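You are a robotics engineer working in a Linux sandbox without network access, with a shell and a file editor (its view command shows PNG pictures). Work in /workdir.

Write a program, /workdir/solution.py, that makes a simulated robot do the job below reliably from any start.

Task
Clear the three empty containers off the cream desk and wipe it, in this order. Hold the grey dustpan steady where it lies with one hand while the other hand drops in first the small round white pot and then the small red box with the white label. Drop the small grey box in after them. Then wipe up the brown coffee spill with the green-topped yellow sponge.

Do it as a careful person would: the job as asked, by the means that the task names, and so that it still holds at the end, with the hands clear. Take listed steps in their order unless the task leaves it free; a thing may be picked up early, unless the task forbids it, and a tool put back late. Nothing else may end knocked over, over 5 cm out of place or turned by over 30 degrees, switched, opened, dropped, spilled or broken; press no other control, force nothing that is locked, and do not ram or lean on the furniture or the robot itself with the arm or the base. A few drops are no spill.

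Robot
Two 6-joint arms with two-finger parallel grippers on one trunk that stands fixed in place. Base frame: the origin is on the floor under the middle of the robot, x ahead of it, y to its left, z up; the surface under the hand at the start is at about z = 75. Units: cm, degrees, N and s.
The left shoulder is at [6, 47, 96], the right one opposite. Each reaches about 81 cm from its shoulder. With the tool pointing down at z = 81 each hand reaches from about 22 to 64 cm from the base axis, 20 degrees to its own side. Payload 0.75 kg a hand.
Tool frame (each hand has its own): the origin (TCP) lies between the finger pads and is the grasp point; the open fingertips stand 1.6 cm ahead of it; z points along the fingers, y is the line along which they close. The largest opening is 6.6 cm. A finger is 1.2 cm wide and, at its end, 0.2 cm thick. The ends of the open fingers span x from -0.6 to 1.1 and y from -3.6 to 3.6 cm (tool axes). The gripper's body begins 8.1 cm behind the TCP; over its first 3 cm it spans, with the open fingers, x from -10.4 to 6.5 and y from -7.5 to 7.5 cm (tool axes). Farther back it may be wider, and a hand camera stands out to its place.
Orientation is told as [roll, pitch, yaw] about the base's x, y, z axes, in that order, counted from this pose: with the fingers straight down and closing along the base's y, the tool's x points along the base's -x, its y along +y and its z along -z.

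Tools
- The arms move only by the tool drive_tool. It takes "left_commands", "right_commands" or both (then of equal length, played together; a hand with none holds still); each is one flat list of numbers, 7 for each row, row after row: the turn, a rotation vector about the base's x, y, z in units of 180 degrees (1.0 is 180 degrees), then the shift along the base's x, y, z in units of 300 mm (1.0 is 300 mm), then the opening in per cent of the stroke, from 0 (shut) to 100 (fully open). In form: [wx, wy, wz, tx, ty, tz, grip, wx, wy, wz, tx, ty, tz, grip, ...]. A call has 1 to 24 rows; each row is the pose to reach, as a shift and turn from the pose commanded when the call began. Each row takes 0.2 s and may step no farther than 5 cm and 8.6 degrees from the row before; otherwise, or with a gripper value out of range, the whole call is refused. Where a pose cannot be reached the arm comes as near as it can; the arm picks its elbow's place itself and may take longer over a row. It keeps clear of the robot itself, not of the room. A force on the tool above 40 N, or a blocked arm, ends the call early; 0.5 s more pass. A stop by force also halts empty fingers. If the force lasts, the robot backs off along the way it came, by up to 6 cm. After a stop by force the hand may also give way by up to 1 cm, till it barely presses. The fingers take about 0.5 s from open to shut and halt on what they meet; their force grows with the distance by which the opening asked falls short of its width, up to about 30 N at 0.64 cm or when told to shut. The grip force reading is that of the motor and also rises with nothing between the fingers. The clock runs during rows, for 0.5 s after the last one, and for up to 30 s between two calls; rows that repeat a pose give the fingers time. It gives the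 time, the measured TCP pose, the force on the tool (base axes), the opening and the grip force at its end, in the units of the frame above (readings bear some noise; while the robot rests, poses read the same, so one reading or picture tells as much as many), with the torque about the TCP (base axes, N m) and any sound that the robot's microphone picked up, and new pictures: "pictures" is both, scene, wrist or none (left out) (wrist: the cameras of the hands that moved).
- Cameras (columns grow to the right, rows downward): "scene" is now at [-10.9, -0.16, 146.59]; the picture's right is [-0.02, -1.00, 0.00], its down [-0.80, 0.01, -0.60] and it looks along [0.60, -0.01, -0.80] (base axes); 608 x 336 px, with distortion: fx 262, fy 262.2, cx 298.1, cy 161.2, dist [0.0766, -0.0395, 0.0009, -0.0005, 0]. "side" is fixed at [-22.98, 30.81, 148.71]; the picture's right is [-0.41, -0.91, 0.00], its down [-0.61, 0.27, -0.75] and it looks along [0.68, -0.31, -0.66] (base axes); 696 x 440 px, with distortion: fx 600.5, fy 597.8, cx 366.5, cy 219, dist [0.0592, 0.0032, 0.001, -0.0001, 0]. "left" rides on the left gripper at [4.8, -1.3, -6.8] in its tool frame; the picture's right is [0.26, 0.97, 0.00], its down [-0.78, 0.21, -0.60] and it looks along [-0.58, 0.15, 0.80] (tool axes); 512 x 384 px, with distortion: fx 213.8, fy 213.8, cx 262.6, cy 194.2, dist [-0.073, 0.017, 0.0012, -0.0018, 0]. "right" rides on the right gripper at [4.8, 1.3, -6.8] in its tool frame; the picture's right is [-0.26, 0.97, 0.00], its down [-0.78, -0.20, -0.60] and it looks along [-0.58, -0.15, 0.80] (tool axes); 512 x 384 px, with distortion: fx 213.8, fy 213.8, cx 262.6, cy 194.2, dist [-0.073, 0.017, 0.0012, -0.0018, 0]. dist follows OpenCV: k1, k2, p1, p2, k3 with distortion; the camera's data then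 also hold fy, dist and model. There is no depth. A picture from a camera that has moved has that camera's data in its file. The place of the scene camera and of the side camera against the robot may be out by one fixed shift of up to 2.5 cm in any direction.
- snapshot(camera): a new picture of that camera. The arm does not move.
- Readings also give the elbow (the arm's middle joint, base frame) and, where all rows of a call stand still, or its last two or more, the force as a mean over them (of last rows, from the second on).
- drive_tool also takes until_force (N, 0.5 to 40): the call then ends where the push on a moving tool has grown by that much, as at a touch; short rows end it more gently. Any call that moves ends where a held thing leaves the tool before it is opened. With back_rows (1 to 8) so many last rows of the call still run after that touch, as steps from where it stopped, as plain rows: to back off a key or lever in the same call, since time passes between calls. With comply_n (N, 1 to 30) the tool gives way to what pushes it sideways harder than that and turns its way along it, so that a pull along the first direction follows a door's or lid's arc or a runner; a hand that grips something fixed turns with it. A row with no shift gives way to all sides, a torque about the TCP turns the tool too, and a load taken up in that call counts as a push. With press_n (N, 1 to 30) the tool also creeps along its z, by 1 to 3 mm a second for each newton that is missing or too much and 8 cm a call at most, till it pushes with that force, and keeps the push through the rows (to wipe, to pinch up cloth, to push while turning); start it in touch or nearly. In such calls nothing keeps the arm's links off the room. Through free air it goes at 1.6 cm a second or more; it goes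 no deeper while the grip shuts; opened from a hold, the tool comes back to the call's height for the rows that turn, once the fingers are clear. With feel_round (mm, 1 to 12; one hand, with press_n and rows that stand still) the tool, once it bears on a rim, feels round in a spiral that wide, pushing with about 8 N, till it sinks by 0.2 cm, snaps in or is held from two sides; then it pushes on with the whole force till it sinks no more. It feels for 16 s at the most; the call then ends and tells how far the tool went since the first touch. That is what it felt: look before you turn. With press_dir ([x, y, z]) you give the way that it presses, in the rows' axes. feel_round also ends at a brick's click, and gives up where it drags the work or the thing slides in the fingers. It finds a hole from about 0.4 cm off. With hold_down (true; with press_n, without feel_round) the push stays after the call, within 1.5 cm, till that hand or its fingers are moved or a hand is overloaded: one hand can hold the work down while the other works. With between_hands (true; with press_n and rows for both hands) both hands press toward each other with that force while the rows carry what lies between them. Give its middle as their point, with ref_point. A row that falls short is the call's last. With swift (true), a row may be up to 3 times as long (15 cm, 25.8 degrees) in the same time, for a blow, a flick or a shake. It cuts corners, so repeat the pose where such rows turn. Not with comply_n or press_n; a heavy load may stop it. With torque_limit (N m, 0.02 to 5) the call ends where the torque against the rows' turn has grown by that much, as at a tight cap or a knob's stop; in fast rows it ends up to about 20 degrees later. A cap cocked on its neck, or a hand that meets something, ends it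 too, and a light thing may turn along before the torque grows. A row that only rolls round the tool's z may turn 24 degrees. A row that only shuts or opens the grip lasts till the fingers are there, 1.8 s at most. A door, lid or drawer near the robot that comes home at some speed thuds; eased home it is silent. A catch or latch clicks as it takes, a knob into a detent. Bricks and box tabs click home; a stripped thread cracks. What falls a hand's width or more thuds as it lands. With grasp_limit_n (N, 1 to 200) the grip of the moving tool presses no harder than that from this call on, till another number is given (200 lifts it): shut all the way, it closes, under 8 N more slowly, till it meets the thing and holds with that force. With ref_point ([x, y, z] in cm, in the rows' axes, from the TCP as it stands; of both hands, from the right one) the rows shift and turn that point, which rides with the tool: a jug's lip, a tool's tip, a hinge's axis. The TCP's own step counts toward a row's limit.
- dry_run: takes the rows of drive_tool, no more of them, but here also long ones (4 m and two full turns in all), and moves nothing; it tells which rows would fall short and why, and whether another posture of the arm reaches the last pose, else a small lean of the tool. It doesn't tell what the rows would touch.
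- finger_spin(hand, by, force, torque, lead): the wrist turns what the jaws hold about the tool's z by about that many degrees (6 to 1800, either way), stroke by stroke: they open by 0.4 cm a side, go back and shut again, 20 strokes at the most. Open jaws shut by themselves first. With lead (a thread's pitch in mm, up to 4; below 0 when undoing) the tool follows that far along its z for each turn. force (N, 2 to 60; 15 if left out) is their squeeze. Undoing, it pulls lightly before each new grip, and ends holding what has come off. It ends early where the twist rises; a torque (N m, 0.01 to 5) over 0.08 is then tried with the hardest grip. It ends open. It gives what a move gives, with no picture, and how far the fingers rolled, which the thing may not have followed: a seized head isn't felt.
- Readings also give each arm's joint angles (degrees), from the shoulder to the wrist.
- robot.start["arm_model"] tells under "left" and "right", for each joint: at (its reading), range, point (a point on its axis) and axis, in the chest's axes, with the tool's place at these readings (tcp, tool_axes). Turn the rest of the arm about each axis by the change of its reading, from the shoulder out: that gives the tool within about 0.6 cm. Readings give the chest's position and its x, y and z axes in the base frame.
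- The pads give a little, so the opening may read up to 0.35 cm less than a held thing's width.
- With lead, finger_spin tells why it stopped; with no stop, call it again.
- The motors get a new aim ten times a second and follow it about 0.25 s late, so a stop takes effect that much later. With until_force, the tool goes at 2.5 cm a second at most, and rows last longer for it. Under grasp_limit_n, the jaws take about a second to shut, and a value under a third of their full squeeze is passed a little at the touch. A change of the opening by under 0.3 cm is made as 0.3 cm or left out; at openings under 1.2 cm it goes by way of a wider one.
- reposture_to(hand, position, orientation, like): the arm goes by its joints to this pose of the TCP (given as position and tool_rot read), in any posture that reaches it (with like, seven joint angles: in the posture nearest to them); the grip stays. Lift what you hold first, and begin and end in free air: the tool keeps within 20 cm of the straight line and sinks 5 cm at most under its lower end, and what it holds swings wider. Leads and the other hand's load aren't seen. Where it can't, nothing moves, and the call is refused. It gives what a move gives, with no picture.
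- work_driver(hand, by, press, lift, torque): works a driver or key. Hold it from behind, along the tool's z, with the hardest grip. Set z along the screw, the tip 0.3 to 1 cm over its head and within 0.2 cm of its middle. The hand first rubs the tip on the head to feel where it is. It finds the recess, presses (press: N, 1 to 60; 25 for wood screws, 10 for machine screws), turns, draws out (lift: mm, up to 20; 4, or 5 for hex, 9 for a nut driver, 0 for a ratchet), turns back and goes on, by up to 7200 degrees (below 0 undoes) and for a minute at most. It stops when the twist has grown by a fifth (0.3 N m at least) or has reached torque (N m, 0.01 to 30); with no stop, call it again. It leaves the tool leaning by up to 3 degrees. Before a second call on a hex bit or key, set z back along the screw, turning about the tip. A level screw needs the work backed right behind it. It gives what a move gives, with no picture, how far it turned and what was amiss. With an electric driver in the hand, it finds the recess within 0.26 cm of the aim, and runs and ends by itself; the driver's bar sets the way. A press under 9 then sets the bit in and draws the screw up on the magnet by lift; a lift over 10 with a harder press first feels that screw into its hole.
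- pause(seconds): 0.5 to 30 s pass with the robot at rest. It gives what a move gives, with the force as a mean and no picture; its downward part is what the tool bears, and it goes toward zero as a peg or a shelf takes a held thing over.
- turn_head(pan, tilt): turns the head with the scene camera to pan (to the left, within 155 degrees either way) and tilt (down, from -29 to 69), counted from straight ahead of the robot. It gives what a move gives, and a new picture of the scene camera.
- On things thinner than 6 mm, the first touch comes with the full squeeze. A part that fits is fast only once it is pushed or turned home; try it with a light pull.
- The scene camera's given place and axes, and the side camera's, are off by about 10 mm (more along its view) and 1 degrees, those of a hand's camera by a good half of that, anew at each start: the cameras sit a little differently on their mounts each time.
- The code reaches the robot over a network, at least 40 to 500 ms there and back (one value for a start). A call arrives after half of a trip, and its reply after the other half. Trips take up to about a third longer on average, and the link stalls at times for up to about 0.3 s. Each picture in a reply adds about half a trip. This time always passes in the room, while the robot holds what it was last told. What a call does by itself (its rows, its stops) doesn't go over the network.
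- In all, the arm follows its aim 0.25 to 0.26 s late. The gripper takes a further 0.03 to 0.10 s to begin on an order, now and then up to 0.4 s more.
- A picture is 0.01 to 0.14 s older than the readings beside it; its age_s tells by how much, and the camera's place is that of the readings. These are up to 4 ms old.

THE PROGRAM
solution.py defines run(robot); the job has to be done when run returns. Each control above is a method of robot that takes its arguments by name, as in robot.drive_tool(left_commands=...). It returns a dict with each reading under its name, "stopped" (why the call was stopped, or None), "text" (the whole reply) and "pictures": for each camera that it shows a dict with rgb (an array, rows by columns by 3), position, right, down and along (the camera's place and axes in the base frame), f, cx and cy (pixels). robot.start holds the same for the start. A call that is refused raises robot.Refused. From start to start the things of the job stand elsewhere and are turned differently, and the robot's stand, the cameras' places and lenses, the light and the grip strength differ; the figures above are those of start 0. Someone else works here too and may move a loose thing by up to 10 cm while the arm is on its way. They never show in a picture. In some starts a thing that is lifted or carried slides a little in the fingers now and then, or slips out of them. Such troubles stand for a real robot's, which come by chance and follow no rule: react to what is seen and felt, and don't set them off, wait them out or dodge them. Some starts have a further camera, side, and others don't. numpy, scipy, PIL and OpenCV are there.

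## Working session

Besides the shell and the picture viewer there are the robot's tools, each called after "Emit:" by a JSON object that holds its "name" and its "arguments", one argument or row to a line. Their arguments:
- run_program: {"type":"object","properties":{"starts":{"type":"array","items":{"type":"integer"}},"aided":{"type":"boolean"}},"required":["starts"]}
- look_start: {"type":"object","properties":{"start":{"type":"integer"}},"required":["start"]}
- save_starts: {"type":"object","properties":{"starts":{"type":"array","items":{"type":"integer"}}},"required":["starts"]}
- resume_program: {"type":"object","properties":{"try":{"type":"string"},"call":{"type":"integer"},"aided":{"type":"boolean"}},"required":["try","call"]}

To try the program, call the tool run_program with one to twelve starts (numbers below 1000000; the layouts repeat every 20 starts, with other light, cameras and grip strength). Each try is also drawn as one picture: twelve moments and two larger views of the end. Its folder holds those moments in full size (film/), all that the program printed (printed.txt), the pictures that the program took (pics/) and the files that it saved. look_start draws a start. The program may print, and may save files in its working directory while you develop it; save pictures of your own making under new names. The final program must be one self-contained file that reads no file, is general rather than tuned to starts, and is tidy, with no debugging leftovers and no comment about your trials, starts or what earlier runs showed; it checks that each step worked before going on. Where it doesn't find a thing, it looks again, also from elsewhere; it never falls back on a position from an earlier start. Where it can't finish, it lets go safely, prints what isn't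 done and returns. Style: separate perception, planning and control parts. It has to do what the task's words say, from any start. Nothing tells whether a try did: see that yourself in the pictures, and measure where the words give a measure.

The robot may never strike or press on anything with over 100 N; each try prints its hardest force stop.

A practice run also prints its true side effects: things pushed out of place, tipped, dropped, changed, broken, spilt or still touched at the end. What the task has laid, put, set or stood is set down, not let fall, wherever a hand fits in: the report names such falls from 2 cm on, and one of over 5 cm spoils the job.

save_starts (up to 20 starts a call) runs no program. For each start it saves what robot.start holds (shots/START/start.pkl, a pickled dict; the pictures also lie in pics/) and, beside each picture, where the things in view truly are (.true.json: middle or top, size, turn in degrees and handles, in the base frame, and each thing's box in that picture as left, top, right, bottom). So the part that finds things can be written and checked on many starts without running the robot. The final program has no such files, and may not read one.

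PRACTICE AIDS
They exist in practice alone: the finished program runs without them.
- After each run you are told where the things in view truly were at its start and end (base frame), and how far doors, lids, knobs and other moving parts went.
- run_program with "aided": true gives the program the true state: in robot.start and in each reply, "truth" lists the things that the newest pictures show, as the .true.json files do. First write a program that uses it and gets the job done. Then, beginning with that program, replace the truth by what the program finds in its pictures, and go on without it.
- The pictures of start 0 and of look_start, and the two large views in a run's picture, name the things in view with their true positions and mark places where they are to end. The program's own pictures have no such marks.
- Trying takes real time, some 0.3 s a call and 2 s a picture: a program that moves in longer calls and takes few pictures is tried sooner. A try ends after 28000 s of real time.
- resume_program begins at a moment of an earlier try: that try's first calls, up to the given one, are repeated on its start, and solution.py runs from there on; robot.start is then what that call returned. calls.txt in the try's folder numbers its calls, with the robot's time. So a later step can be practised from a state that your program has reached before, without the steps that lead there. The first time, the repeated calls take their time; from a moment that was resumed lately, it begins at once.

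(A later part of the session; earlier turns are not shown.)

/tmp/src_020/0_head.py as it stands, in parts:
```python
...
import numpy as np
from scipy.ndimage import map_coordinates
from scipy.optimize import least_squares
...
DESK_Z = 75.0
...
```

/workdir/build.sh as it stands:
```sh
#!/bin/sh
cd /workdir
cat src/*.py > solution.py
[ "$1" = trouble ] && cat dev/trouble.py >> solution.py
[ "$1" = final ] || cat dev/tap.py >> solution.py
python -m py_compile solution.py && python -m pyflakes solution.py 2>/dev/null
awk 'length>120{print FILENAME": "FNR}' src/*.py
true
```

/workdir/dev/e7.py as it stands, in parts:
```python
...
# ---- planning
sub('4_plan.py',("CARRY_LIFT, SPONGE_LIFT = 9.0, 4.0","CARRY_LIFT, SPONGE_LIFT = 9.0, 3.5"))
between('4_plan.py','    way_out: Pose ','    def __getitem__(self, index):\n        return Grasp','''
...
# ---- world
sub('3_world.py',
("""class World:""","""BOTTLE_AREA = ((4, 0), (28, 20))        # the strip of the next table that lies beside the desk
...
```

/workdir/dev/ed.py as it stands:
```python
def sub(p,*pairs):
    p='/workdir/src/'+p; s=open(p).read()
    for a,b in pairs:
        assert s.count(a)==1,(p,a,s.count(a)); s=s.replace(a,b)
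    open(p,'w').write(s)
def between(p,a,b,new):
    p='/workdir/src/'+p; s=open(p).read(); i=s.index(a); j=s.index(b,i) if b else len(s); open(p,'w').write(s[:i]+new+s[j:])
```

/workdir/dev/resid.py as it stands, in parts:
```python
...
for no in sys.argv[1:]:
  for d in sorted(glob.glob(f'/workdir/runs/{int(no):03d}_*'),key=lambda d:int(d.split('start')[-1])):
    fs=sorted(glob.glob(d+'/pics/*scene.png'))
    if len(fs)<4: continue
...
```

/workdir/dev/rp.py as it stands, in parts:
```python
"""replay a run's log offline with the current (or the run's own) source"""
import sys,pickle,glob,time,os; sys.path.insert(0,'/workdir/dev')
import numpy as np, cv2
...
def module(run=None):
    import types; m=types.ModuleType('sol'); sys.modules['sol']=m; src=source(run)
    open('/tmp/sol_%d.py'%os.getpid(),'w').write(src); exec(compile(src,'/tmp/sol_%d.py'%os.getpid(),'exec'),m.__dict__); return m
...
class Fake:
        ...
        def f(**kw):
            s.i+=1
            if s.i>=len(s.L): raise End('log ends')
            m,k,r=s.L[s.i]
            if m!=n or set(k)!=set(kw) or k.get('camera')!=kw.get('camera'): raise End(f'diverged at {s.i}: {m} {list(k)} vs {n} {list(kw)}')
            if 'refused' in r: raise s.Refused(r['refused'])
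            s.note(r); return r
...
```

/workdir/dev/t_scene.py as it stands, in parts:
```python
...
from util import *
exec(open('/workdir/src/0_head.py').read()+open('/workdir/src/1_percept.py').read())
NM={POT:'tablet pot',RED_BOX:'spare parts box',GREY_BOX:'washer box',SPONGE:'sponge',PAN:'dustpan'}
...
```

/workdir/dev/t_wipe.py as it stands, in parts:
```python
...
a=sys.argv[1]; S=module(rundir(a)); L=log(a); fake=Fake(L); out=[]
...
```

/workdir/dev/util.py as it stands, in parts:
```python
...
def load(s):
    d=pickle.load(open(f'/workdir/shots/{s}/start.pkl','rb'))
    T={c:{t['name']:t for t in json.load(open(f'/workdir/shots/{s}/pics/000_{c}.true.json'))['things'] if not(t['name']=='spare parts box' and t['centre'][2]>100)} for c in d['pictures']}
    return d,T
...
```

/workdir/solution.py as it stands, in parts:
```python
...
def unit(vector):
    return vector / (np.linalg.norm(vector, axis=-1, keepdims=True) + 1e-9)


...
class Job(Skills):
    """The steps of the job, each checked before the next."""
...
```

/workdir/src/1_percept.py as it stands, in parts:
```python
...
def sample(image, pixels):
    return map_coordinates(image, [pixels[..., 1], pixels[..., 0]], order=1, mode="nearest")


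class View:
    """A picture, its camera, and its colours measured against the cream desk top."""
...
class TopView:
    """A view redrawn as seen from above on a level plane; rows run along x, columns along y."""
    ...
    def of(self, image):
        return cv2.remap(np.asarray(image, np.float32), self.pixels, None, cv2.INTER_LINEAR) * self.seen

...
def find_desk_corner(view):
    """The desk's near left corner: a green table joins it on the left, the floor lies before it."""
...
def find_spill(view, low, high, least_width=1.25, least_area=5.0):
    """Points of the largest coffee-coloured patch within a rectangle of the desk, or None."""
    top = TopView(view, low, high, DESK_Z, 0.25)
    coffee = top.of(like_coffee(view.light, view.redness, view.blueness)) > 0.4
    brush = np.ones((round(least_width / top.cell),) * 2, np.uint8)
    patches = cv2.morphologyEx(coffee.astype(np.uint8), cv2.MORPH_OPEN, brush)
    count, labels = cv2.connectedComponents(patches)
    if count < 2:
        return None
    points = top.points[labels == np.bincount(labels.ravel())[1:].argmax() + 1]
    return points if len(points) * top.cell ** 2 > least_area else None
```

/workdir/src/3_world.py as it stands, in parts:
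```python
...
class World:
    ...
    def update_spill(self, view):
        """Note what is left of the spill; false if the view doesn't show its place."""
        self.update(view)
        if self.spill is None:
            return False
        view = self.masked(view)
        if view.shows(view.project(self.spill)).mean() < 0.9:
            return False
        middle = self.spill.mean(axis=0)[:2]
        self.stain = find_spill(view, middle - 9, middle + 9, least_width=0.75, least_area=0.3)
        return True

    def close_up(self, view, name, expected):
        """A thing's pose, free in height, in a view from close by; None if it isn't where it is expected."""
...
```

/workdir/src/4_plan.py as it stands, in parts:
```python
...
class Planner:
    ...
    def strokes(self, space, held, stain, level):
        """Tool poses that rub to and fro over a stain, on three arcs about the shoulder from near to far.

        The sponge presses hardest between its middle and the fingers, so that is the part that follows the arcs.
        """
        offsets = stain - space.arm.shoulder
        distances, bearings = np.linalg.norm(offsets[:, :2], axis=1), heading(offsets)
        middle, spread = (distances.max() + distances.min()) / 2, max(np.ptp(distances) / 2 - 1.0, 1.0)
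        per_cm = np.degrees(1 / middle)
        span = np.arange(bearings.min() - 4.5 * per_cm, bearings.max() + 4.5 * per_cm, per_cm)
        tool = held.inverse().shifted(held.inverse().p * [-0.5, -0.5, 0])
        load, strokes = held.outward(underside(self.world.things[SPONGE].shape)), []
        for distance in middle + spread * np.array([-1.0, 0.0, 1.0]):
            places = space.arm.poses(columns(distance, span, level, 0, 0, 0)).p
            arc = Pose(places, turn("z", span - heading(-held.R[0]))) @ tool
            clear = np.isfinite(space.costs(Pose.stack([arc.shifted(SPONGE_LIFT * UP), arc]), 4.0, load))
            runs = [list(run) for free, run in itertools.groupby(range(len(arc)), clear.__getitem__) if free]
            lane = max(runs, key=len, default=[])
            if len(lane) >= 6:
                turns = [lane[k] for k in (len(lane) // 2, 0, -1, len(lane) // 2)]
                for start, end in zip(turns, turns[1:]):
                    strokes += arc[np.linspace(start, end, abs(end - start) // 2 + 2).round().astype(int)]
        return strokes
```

```bash
cd /workdir; export OMP_NUM_THREADS=1 OPENBLAS_NUM_THREADS=1; cat > /tmp/e.py <<'E'
import sys; sys.path.insert(0,'/workdir/dev')
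from ed import *
sub('0_head.py',("import map_coordinates","import map_coordinates, median_filter"))
sub('1_percept.py',("""    return points if len(points) * top.cell ** 2 > least_area else None
""","""    return points if len(points) * top.cell ** 2 > least_area else None


def find_specks(view, spill, contrast=0.08):
    \"\"\"Points at a wiped spill's place that are darker than the desk round them, or None.\"\"\"
    top = TopView(view, spill.min(axis=0)[:2] - 3, spill.max(axis=0)[:2] + 3, DESK_Z, 0.25)
    light = top.of(view.light)
    dark = top.points[top.seen & (median_filter(light, 11) - light > contrast)]
    specks = dark[cdist(dark, spill).min(axis=1) < 1.0]
    return specks if len(specks) else None
"""))
sub('3_world.py',("""least_width=0.75, least_area=0.3)
""","""least_width=0.75, least_area=0.3)
        if self.stain is None:
            self.stain = find_specks(view, self.spill)
"""))
sub('4_plan.py',("on three arcs about the shoulder from near to far.","on four arcs about the shoulder from near to far."),
("""so that is the part that follows the arcs.
""","""so that is the part that follows the arcs.
        At the fingers it is pinched narrow, so the arcs begin short of the stain.
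"""),("np.array([-1.0, 0.0, 1.0]):\n            places","np.array([-2.0, -1.0, 0.0, 1.0]):\n            places"))
E
python /tmp/e.py; cat > dev/t_speck.py <<'E'
import sys; sys.path.insert(0,'/workdir/dev')
from rp import *
import json
S=module()
def view(f):
    p=json.load(open(f[:-3]+'json')); p['rgb']=cv2.imread(f)[:,:,::-1]; return S.View(p)
for no in sys.argv[1:]:
  for d in sorted(glob.glob(f'/workdir/runs/{int(no):03d}_*'),key=lambda d:int(d.split('start')[-1])):
    fs=sorted(glob.glob(d+'/pics/*scene.png')); a=view(fs[1]); c=S.find_desk_corner(a)
    if c is None: continue
    sp=S.find_spill(a,c+(1,-12),c+(20,-1))
    if sp is None: print(d,'none'); continue
    b=view(fs[-1]); lim=max([t for t in np.arange(0.01,1,.01) if S.find_specks(b,sp,t) is not None],default=0)
    k=S.find_specks(b,sp)
    print(os.path.basename(d).replace('start',''),f'{lim:.2f}',0 if k is None else len(k),'at',np.round(sp.mean(0)[:2]-c,1),end='; ')
E
python dev/t_speck.py 19 20 21 22
```

```text
019_14 0.28 187 at [12.5 -8.2]; 019_15 0.04 0 at [12.8 -8.4]; 019_16 0.00 0 at [12.7 -8.5]; 019_17 0.00 0 at [12.7 -8.9]; 019_18 0.01 0 at [12.7 -8.6]; 019_19 0.01 0 at [12.6 -8.3]; 019_44 0.01 0 at [10.3 -8.3]; 019_45 0.02 0 at [10.6 -8.6]; 019_46 0.27 198 at [12.3 -8.4]; 019_47 0.02 0 at [10.5 -8.8]; 019_48 0.32 199 at [10.4 -8.1]; 019_51 0.02 0 at [12.5 -8.5]; 020_40 0.02 0 at [12.7 -8.6]; 020_41 0.00 0 at [12.4 -8.2]; 020_43 0.00 0 at [12.9 -9.2]; 020_49 0.00 0 at [10.7 -8.5]; 020_50 0.01 0 at [12.4 -8.5]; 020_52 0.27 197 at [12.7 -8.6]; 020_53 0.01 0 at [10.5 -8.1]; 020_54 0.00 0 at [12.4 -8.2]; 020_55 0.00 0 at [12.2 -8.4]; 020_57 0.00 0 at [12.7 -8.9]; 020_66 0.01 0 at [12.5 -8.4]; 020_68 0.00 0 at [10.3 -8.3]; 021_41 0.00 0 at [12.4 -8.2]; 021_52 0.03 0 at [12.7 -8.6]; 021_63 0.01 0 at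 [12.5 -8.6]; 021_64 0.02 0 at [10.4 -8.2]; 021_65 0.01 0 at [10.3 -8.5]; 021_67 0.01 0 at [10.7 -8.2]; 021_69 0.00 0 at [10.6 -8.6]; 021_70 0.00 0 at [12.5 -8.3]; 021_71 0.00 0 at [12.3 -8.3]; 021_73 0.01 0 at [10.7 -8.5]; 022_100 0.01 0 at [12.2 -8.4]; 022_101 0.01 0 at [12.7 -8.5]; 022_103 0.01 0 at [12.5 -8.6]; 022_105 0.01 0 at [10.2 -8. ]; 022_106 0.01 0 at [12.4 -8.4]; 022_108 0.01 0 at [10.5 -8.4]; 022_114 0.01 0 at [12.7 -8.6]; 022_115 0.00 0 at [12.4 -8.4]; 022_116 0.04 0 at [12.6 -8.4]; 022_117 0.50 25 at [12.3 -8.1]; 
```

```bash
cd /workdir; export OMP_NUM_THREADS=1 OPENBLAS_NUM_THREADS=1; cat > /tmp/e.py <<'E'
import sys; sys.path.insert(0,'/workdir/dev')
from ed import *
sub('1_percept.py',("    light = top.of(view.light)\n    dark =","    light = sample(view.light, top.pixels)\n    dark ="))
E
python /tmp/e.py; grep -n -A5 "^def sample" src/*.py; python dev/t_speck.py 22; echo; cat dev/tap.py; ./build.sh; cat >> solution.py <<'E'

_scrub = Job.scrub
def _off(self, side, stain):
    print("scrub", self.wipes, len(stain), "points")
    if self.wipes == 0:
        stain = stain + 2.3 * unit((stain.mean(axis=0) - self.arms[side].shoulder) * [1, 1, 0])
    _scrub(self, side, stain)
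Job.scrub = _off
E
python -m py_compile solution.py
```

```text
src/1_percept.py:11:def sample(image, pixels):
src/1_percept.py-12-    return map_coordinates(image, [pixels[..., 1], pixels[..., 0]], order=1, mode="nearest")
src/1_percept.py-13-
src/1_percept.py-14-
src/1_percept.py-15-class View:
src/1_percept.py-16-    """A picture, its camera, and its colours measured against the cream desk top."""
022_100 0.01 0 at [12.2 -8.4]; 022_101 0.01 0 at [12.7 -8.5]; 022_103 0.01 0 at [12.5 -8.6]; 022_105 0.01 0 at [10.2 -8. ]; 022_106 0.01 0 at [12.4 -8.4]; 022_108 0.01 0 at [10.5 -8.4]; 022_114 0.01 0 at [12.7 -8.6]; 022_115 0.00 0 at [12.4 -8.4]; 022_116 0.04 0 at [12.6 -8.4]; 022_117 0.50 25 at [12.3 -8.1]; 


# ---- dev only ----
import pickle as _pk, traceback as _tb, time as _tm
_LOG = []
class _Tap:
    def __init__(s, robot):
        s._r = robot; s.start = robot.start; s.Refused = robot.Refused; _LOG.append(('start', {}, robot.start))
    def __getattr__(s, n):
        def f(**kw):
            try: r = getattr(s._r, n)(**kw)
            except s._r.Refused as e:
                _LOG.append((n, kw, {'refused': str(e)})); raise
            _LOG.append((n, kw, r)); return r
        return f
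_real_run = run
def run(robot):
    try: _real_run(_Tap(robot))
    except Exception: print(_tb.format_exc()[-1500:])
    finally:
        _pk.dump(_LOG, open('log.pkl', 'wb')); print('calls', len(_LOG), 'cpu', round(_tm.process_time()))
```

Emit:
{"name": "run_program", "arguments": {
  "starts": [117,116]
}}

```text
start 117: the program ran to its end; ended at 222 s after 149 calls; force stops 0; side effects: none; picture: runs/023_start117/film.png
truly, at the start (base frame, cm): dustpan middle [41.5, -17.0, 78.2], turned -155.0 degrees; tablet pot middle [45.6, 7.7, 77.5], turned -80.0 degrees; spare parts box middle [31.1, 7.1, 75.9], turned -56.0 degrees; washer box middle [62.5, 7.0, 76.0], turned -17.0 degrees; sponge middle [49.1, 19.7, 76.6]; alcohol spray bottle trigger middle [39.7, 30.5, 94.5], turned to -0.0 degrees (shut 0.0, open 20.0); alcohol spray bottle middle [40.2, 33.5, 87.0], turned 80.0 degrees; short stack detector power switch middle [35.0, 44.0, 91.8], turned to -7.0 degrees (shut -7.0, open 7.0); degasser power switch middle [35.0, 44.9, 104.9], turned to -7.0 degrees (shut -7.0, open 7.0); short stack detector zero key middle [35.3, 48.0, 93.6], slid to -0.0 (shut 0.0, open 0.3); short stack detector lamp key middle [35.3, 48.0, 91.4], slid to -0.0 (shut 0.0, open 0.3); short stack pump power switch middle [35.0, 44.0, 78.2], turned to -7.0 degrees (shut -7.0, open 7.0); short stack pump test key middle [35.3, 48.0, 80.0], slid to -0.0 (shut 0.0, open 0.3); printer power switch middle [66.1, -0.5, 119.8], turned to 7.0 degrees (shut -7.0, open 7.0); short stack pump run key middle [35.3, 48.0, 77.8], slid to -0.0 (shut 0.0, open 0.3); desk drawer middle [45.3, -4.5, 61.0], slid to 0.0 (shut 0.0, open 30.0)
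truly, at the end (base frame, cm): dustpan middle [41.5, -17.0, 78.2], turned -155.0 degrees; tablet pot middle [31.2, -14.2, 77.9], turned -147.0 degrees; spare parts box middle [37.5, -11.8, 76.3], turned -52.0 degrees; washer box middle [32.5, -19.1, 76.4], turned -62.0 degrees; sponge middle [49.6, 20.2, 76.6]; degasser power switch middle [35.0, 44.9, 104.9], turned to -7.0 degrees (shut -7.0, open 7.0); alcohol spray bottle trigger middle [39.7, 30.5, 94.5], turned to -0.0 degrees (shut 0.0, open 20.0); short stack detector power switch middle [35.0, 44.0, 91.8], turned to -7.0 degrees (shut -7.0, open 7.0); alcohol spray bottle middle [40.2, 33.5, 87.0], turned 80.0 degrees; short stack detector door middle [36.0, 63.3, 95.1], turned to 0.0 degrees (shut 0.0, open 115.0); short stack pump power switch middle [35.0, 44.0, 78.2], turned to -7.0 degrees (shut -7.0, open 7.0)
truly, parts that move: alcohol spray bottle trigger turns from 0 (shut) to 20 (open) degrees: -0 at the start, -0 to -0 on the way, -0 at the end; short stack detector power switch turns from -7 (shut) to 7 (open) degrees: -7 at the start, -7 to -7 on the way, -7 at the end; degasser power switch turns from -7 (shut) to 7 (open) degrees: -7 at the start, -7 to -7 on the way, -7 at the end; short stack detector zero key slides from 0 (shut) to 3 (open) mm: -0 at the start, -0 to -0 on the way, -0 at the end; short stack detector lamp key slides from 0 (shut) to 3 (open) mm: -0 at the start, -0 to -0 on the way, -0 at the end; short stack pump power switch turns from -7 (shut) to 7 (open) degrees: -7 at the start, -7 to -7 on the way, -7 at the end; short stack pump test key slides from 0 (shut) to 3 (open) mm: -0 at the start, -0 to -0 on the way, -0 at the end; printer power switch turns from -7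 (shut) to 7 (open) degrees: 7 at the start, 7 to 7 on the way, 7 at the end
scrub 0 369 points
Done.
calls 150 cpu 26

start 116: the program ran to its end; ended at 228 s after 152 calls; force stops 0; side effects: none; picture: runs/023_start116/film.png
truly, at the start (base frame, cm): dustpan middle [41.5, -11.6, 78.2], turned 7.0 degrees; tablet pot middle [50.0, 12.9, 77.5], turned -137.0 degrees; spare parts box middle [32.0, 16.3, 75.9], turned 115.0 degrees; washer box middle [65.0, 14.9, 76.0], turned 152.0 degrees; sponge middle [51.7, 28.4, 76.6]; alcohol spray bottle trigger middle [39.7, 40.5, 94.5], turned to -0.0 degrees (shut 0.0, open 20.0); degasser power switch middle [35.0, 54.9, 104.9], turned to -7.0 degrees (shut -7.0, open 7.0); alcohol spray bottle middle [40.2, 43.5, 87.0], turned 80.0 degrees; printer power switch middle [66.1, 9.5, 119.8], turned to 7.0 degrees (shut -7.0, open 7.0); short stack detector power switch middle [35.0, 54.0, 91.8], turned to -7.0 degrees (shut -7.0, open 7.0); computer power key middle [50.9, -39.5, 85.0], slid to -0.0 (shut 0.0, open 0.3); desk drawer middle [45.3, 5.5, 61.0], slid to 0.0 (shut 0.0, open 30.0); short stack detector zero key middle [35.3, 58.0, 93.6], slid to -0.0 (shut 0.0, open 0.3); short stack detector lamp key middle [35.3, 58.0, 91.4], slid to -0.0 (shut 0.0, open 0.3); computer mouse middle [71.0, -18.5, 76.9], turned -80.0 degrees
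truly, at the end (base frame, cm): dustpan middle [41.3, -11.9, 78.2], turned 8.0 degrees; tablet pot middle [43.2, -2.5, 77.9], turned -177.0 degrees; spare parts box middle [48.3, -5.8, 76.3], turned 117.0 degrees; washer box middle [43.8, -9.5, 76.4], turned 116.0 degrees; sponge middle [52.7, 28.4, 76.6]; alcohol spray bottle trigger middle [39.7, 40.5, 94.5], turned to -0.0 degrees (shut 0.0, open 20.0); computer power key middle [50.9, -39.5, 85.0], slid to -0.0 (shut 0.0, open 0.3); alcohol spray bottle middle [40.2, 43.5, 87.0], turned 80.0 degrees; short stack pump power switch middle [35.0, 54.0, 78.2], turned to -7.0 degrees (shut -7.0, open 7.0)
truly, parts that move: alcohol spray bottle trigger turns from 0 (shut) to 20 (open) degrees: -0 at the start, -0 to -0 on the way, -0 at the end; degasser power switch turns from -7 (shut) to 7 (open) degrees: -7 at the start, -7 to -7 on the way, -7 at the end; printer power switch turns from -7 (shut) to 7 (open) degrees: 7 at the start, 7 to 7 on the way, 7 at the end; short stack detector power switch turns from -7 (shut) to 7 (open) degrees: -7 at the start, -7 to -7 on the way, -7 at the end; computer power key slides from 0 (shut) to 3 (open) mm: -0 at the start, -0 to -0 on the way, -0 at the end; desk drawer slides from 0 (shut) to 300 (open) mm: 0 at the start, 0 to 0 on the way, 0 at the end; short stack detector zero key slides from 0 (shut) to 3 (open) mm: -0 at the start, -0 to -0 on the way, -0 at the end; short stack detector lamp key slides from 0 (shut) to 3 (open) mm: -0 at the start, -0 to -0 on the way, -0 at the end
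scrub 0 364 points
Done.
calls 153 cpu 24
```

```bash
cd /workdir; export OMP_NUM_THREADS=1 OPENBLAS_NUM_THREADS=1; python dev/resid.py 23; python dev/t_speck.py 23; echo; python dev/t_wipe.py 23.117 | tail -14; python dev/t_wipe.py 23.116 | tail -14; python - <<'E'
import cv2; im=cv2.imread('/workdir/view/a.png')[:,:490]; cv2.imwrite('/workdir/view/a.png',cv2.resize(im,None,fx=2,fy=2))
E
```

```text
023_start116 0.0% peak 0.03
023_start117 0.0% peak 0.01
023_116 0.01 0 at [12.6 -8.4]; 023_117 0.00 0 at [12.3 -8.1]; 
Done.
23.117 left mid 43.4 stain r±2.9 t±2.6 bottle [-7. 18.] held [-2.7  1.1  2.3]
   lane tcp r-5.2 sponge r-2.5 t -6.5..+3.5
   lane tcp r-3.3 sponge r-0.5 t -6.5..+4.5
   lane tcp r-1.4 sponge r+1.4 t -6.5..+5.5
   lane tcp r+0.6 sponge r+3.3 t -6.6..+7.4
     [133] n1 sponge r-0.2 t-0.5 z+1.16 lag +0.7 F [ 2. -1.  7.]
     [134] n1 sponge r-0.3 t-0.5 z+0.17 lag +0.6 F [-3.  3.  7.]
     [135] n24 sponge r+1.6 t-2.8 z+0.09 lag +0.5 F [-4.  2.  4.]
     [136] n24 sponge r+3.5 t+6.7 z+0.05 lag +0.5 F [-3.  0.  6.]
     [137] n20 sponge r+5.4 t+0.6 z-0.04 lag +0.4 F [4. 0. 3.]
Done.
23.116 left mid 37.8 stain r±2.8 t±2.7 bottle [-3. 18.] held [-2.7  1.1  2.3]
   lane tcp r-4.9 sponge r-2.2 t -6.6..+5.4
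   lane tcp r-3.2 sponge r-0.4 t -6.7..+5.3
   lane tcp r-1.4 sponge r+1.4 t -6.7..+5.3
   lane tcp r+0.4 sponge r+3.2 t -6.7..+5.3
     [135] n1 sponge r+0.1 t-0.7 z+1.21 lag +0.8 F [ 3. -3.  6.]
     [136] n1 sponge r-0.3 t-0.5 z+0.10 lag +0.7 F [-5.  4.  7.]
     [137] n24 sponge r+1.3 t-6.0 z-0.06 lag +0.5 F [-2.  5.  6.]
     [138] n24 sponge r+3.3 t+3.7 z-0.06 lag +0.5 F [-2. -1.  5.]
     [139] n24 sponge r+5.1 t+2.5 z-0.15 lag +0.4 F [-4.  6.  7.]
     [140] n4 sponge r+5.2 t+0.7 z-0.15 lag -5.8 F [0. 3. 7.]
```

View /workdir/view/a.png

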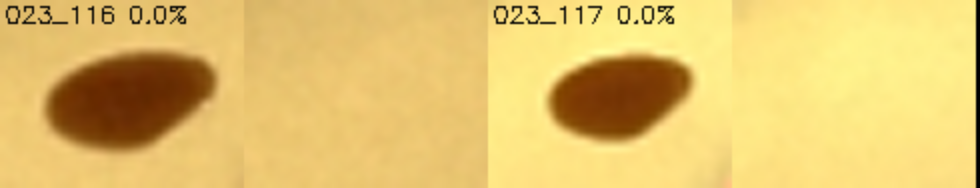

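```bash
cd /workdir; sed -i 's/stain = stain + 2.3 \* unit/stain = stain + 3.7 * unit/' solution.py; tail -8 solution.py
```

```text
_scrub = Job.scrub
def _off(self, side, stain):
    print("scrub", self.wipes, len(stain), "points")
    if self.wipes == 0:
        stain = stain + 3.7 * unit((stain.mean(axis=0) - self.arms[side].shoulder) * [1, 1, 0])
    _scrub(self, side, stain)
Job.scrub = _off
```

Emit:
{"name": "run_program", "arguments": {
  "starts": [117,108]
}}

```text
start 117: the program ran to its end; ended at 271 s after 183 calls; force stops 0; side effects: none; picture: runs/024_start117/film.png
truly, at the start (base frame, cm): dustpan middle [41.5, -17.0, 78.2], turned -155.0 degrees; tablet pot middle [45.6, 7.7, 77.5], turned -80.0 degrees; spare parts box middle [31.1, 7.1, 75.9], turned -56.0 degrees; washer box middle [62.5, 7.0, 76.0], turned -17.0 degrees; sponge middle [49.1, 19.7, 76.6]; alcohol spray bottle trigger middle [39.7, 30.5, 94.5], turned to -0.0 degrees (shut 0.0, open 20.0); alcohol spray bottle middle [40.2, 33.5, 87.0], turned 80.0 degrees; short stack detector power switch middle [35.0, 44.0, 91.8], turned to -7.0 degrees (shut -7.0, open 7.0); degasser power switch middle [35.0, 44.9, 104.9], turned to -7.0 degrees (shut -7.0, open 7.0); short stack detector zero key middle [35.3, 48.0, 93.6], slid to -0.0 (shut 0.0, open 0.3); short stack detector lamp key middle [35.3, 48.0, 91.4], slid to -0.0 (shut 0.0, open 0.3); short stack pump power switch middle [35.0, 44.0, 78.2], turned to -7.0 degrees (shut -7.0, open 7.0); short stack pump test key middle [35.3, 48.0, 80.0], slid to -0.0 (shut 0.0, open 0.3); printer power switch middle [66.1, -0.5, 119.8], turned to 7.0 degrees (shut -7.0, open 7.0); short stack pump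 run key middle [35.3, 48.0, 77.8], slid to -0.0 (shut 0.0, open 0.3); desk drawer middle [45.3, -4.5, 61.0], slid to 0.0 (shut 0.0, open 30.0)
truly, at the end (base frame, cm): dustpan middle [41.4, -16.9, 78.2], turned -155.0 degrees; tablet pot middle [36.0, -12.0, 77.9], turned -76.0 degrees; spare parts box middle [30.3, -13.8, 76.3], turned -43.0 degrees; washer box middle [37.4, -18.4, 76.4], turned -68.0 degrees; sponge middle [49.6, 20.2, 76.6]; degasser power switch middle [35.0, 44.9, 104.9], turned to -7.0 degrees (shut -7.0, open 7.0); alcohol spray bottle trigger middle [39.7, 30.5, 94.5], turned to -0.0 degrees (shut 0.0, open 20.0); short stack detector power switch middle [35.0, 44.0, 91.8], turned to -7.0 degrees (shut -7.0, open 7.0); alcohol spray bottle middle [40.2, 33.5, 87.0], turned 80.0 degrees; short stack detector door middle [36.0, 63.3, 95.1], turned to 0.0 degrees (shut 0.0, open 115.0); short stack pump power switch middle [35.0, 44.0, 78.2], turned to -7.0 degrees (shut -7.0, open 7.0)
truly, parts that move: alcohol spray bottle trigger turns from 0 (shut) to 20 (open) degrees: -0 at the start, -0 to -0 on the way, -0 at the end; short stack detector power switch turns from -7 (shut) to 7 (open) degrees: -7 at the start, -7 to -7 on the way, -7 at the end; degasser power switch turns from -7 (shut) to 7 (open) degrees: -7 at the start, -7 to -7 on the way, -7 at the end; short stack detector zero key slides from 0 (shut) to 3 (open) mm: -0 at the start, -0 to -0 on the way, -0 at the end; short stack detector lamp key slides from 0 (shut) to 3 (open) mm: -0 at the start, -0 to -0 on the way, -0 at the end; short stack pump power switch turns from -7 (shut) to 7 (open) degrees: -7 at the start, -7 to -7 on the way, -7 at the end; short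 stack pump test key slides from 0 (shut) to 3 (open) mm: -0 at the start, -0 to -0 on the way, -0 at the end; printer power switch turns from -7 (shut) to 7 (open) degrees: 7 at the start, 7 to 7 on the way, 7 at the end
scrub 0 369 points
scrub 1 36 points
Done.
calls 184 cpu 22

start 108: the program ran to its end; ended at 323 s after 205 calls; force stops 0; side effects: none; picture: runs/024_start108/film.png
truly, at the start (base frame, cm): dustpan middle [38.4, -21.5, 78.2], turned -86.0 degrees; tablet pot middle [45.5, 3.7, 77.5], turned -131.0 degrees; spare parts box middle [27.2, 2.3, 75.9], turned -138.0 degrees; washer box middle [59.9, -4.1, 76.0], turned 87.0 degrees; sponge middle [47.4, 14.1, 76.6]; alcohol spray bottle trigger middle [34.7, 25.5, 94.5], turned to -0.0 degrees (shut 0.0, open 20.0); alcohol spray bottle middle [35.2, 28.5, 87.0], turned 80.0 degrees; short stack detector power switch middle [30.0, 39.0, 91.8], turned to -7.0 degrees (shut -7.0, open 7.0); degasser power switch middle [30.0, 39.9, 104.9], turned to -7.0 degrees (shut -7.0, open 7.0); short stack detector zero key middle [30.3, 43.0, 93.6], slid to -0.0 (shut 0.0, open 0.3); short stack detector lamp key middle [30.3, 43.0, 91.4], slid to -0.0 (shut 0.0, open 0.3); short stack pump power switch middle [30.0, 39.0, 78.2], turned to -7.0 degrees (shut -7.0, open 7.0); printer power switch middle [61.1, -5.5, 119.8], turned to 7.0 degrees (shut -7.0, open 7.0); short stack pump test key middle [30.3, 43.0, 80.0], slid to -0.0 (shut 0.0, open 0.3); short stack pump run key middle [30.3, 43.0, 77.8], slid to -0.0 (shut 0.0, open 0.3); spare parts box middle [70.0, -14.5, 118.5], turned -90.0 degrees
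truly, at the end (base frame, cm): dustpan middle [38.5, -21.5, 78.2], turned -87.0 degrees; tablet pot middle [46.4, -26.6, 77.9], turned 168.0 degrees; spare parts box middle [38.9, -28.4, 76.3], turned -150.0 degrees; washer box middle [33.1, -24.7, 76.4], turned -160.0 degrees; sponge middle [47.3, 13.3, 76.6]; degasser power switch middle [30.0, 39.9, 104.9], turned to -7.0 degrees (shut -7.0, open 7.0); alcohol spray bottle trigger middle [34.7, 25.5, 94.5], turned to -0.0 degrees (shut 0.0, open 20.0); short stack detector power switch middle [30.0, 39.0, 91.8], turned to -7.0 degrees (shut -7.0, open 7.0); short stack detector zero key middle [30.3, 43.0, 93.6], slid to -0.0 (shut 0.0, open 0.3); short stack detector lamp key middle [30.3, 43.0, 91.4], slid to -0.0 (shut 0.0, open 0.3); short stack detector door middle [31.1, 58.3, 95.1], turned to 0.0 degrees (shut 0.0, open 115.0); alcohol spray bottle middle [35.2, 28.5, 87.0], turned 80.0 degrees; short stack pump test key middle [30.3, 43.0, 80.0], slid to -0.0 (shut 0.0, open 0.3); short stack pump power switch middle [30.0, 39.0, 78.2], turned to -7.0 degrees (shut -7.0, open 7.0); spare leak tray middle [54.1, 48.0, 110.9], turned -129.0 degrees; short stack pump run key middle [30.3, 43.0, 77.8], slid to -0.0 (shut 0.0, open 0.3)
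truly, parts that move: alcohol spray bottle trigger turns from 0 (shut) to 20 (open) degrees: -0 at the start, -0 to -0 on the way, -0 at the end; short stack detector power switch turns from -7 (shut) to 7 (open) degrees: -7 at the start, -7 to -7 on the way, -7 at the end; degasser power switch turns from -7 (shut) to 7 (open) degrees: -7 at the start, -7 to -7 on the way, -7 at the end; short stack detector zero key slides from 0 (shut) to 3 (open) mm: -0 at the start, -0 to -0 on the way, -0 at the end; short stack detector lamp key slides from 0 (shut) to 3 (open) mm: -0 at the start, -0 to -0 on the way, -0 at the end; short stack pump power switch turns from -7 (shut) to 7 (open) degrees: -7 at the start, -7 to -7 on the way, -7 at the end; printer power switch turns from -7 (shut) to 7 (open) degrees: 7 at the start, 7 to 7 on the way, 7 at the end; short stack pump test key slides from 0 (shut) to 3 (open) mm: -0 at the start, -0 to -0 on the way, -0 at the end
scrub 0 360 points
scrub 1 29 points
Done.
calls 206 cpu 28
```

```bash
cd /workdir; export OMP_NUM_THREADS=1 OPENBLAS_NUM_THREADS=1; python dev/resid.py 24; python - <<'E'
import cv2,glob,numpy as np
rows=[]
for s,(cx,cy) in {117:(253,191),108:(262,200)}.items():
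    fs=sorted(glob.glob(f'/workdir/runs/024_start{s}/pics/*scene.png')); row=[]
    for f in [fs[1]]+fs[-5:]:
        im=cv2.imread(f)[cy-20:cy+20,cx-24:cx+24]; im=cv2.resize(im,None,fx=5,fy=5,interpolation=cv2.INTER_CUBIC)
        cv2.putText(im,f'{s} {f[-13:-4]}',(2,14),0,.5,(0,0,0),1); row.append(im)
    rows.append(np.hstack(row))
cv2.imwrite('/workdir/view/b.png',np.vstack(rows))
E
./build.sh final; md5sum solution.py; diff /tmp/final_v1.py solution.py
```

```text
024_start108 0.0% peak 0.03
024_start117 0.0% peak 0.01
c2453aaa7011931706e8efc22f92b2b2  solution.py
13c13
< from scipy.ndimage import map_coordinates
---
> from scipy.ndimage import map_coordinates, median_filter
714a715,723
> def find_specks(view, spill, contrast=0.08):
>     """Points at a wiped spill's place that are darker than the desk round them, or None."""
>     top = TopView(view, spill.min(axis=0)[:2] - 3, spill.max(axis=0)[:2] + 3, DESK_Z, 0.25)
>     light = sample(view.light, top.pixels)
>     dark = top.points[top.seen & (median_filter(light, 11) - light > contrast)]
>     specks = dark[cdist(dark, spill).min(axis=1) < 1.0]
>     return specks if len(specks) else None
> 
> 
1016a1026,1027
>         if self.stain is None:
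>             self.stain = find_specks(view, self.spill)
1596c1607
<         """Tool poses that rub to and fro over a stain, on three arcs about the shoulder from near to far.
---
>         """Tool poses that rub to and fro over a stain, on four arcs about the shoulder from near to far.
1598a1610
>         At the fingers it is pinched narrow, so the arcs begin short of the stain.
1607c1619
<         for distance in middle + spread * np.array([-1.0, 0.0, 1.0]):
---
>         for distance in middle + spread * np.array([-2.0, -1.0, 0.0, 1.0]):
```

View /workdir/view/b.png

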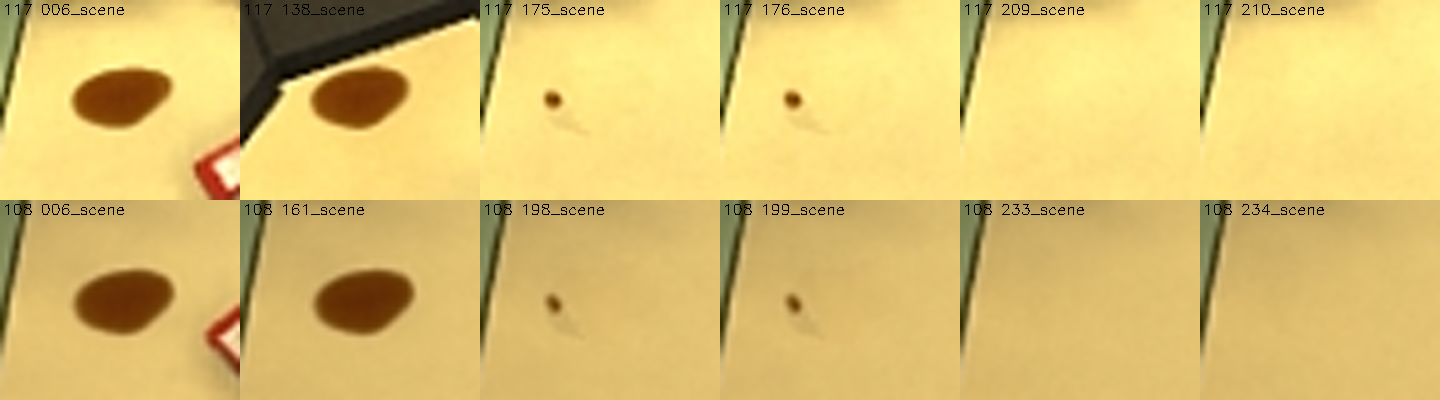

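Emit:
{"name": "run_program", "arguments": {
  "starts": [202]
}}

```text
start 202: the simulator could not run this start; take another
```

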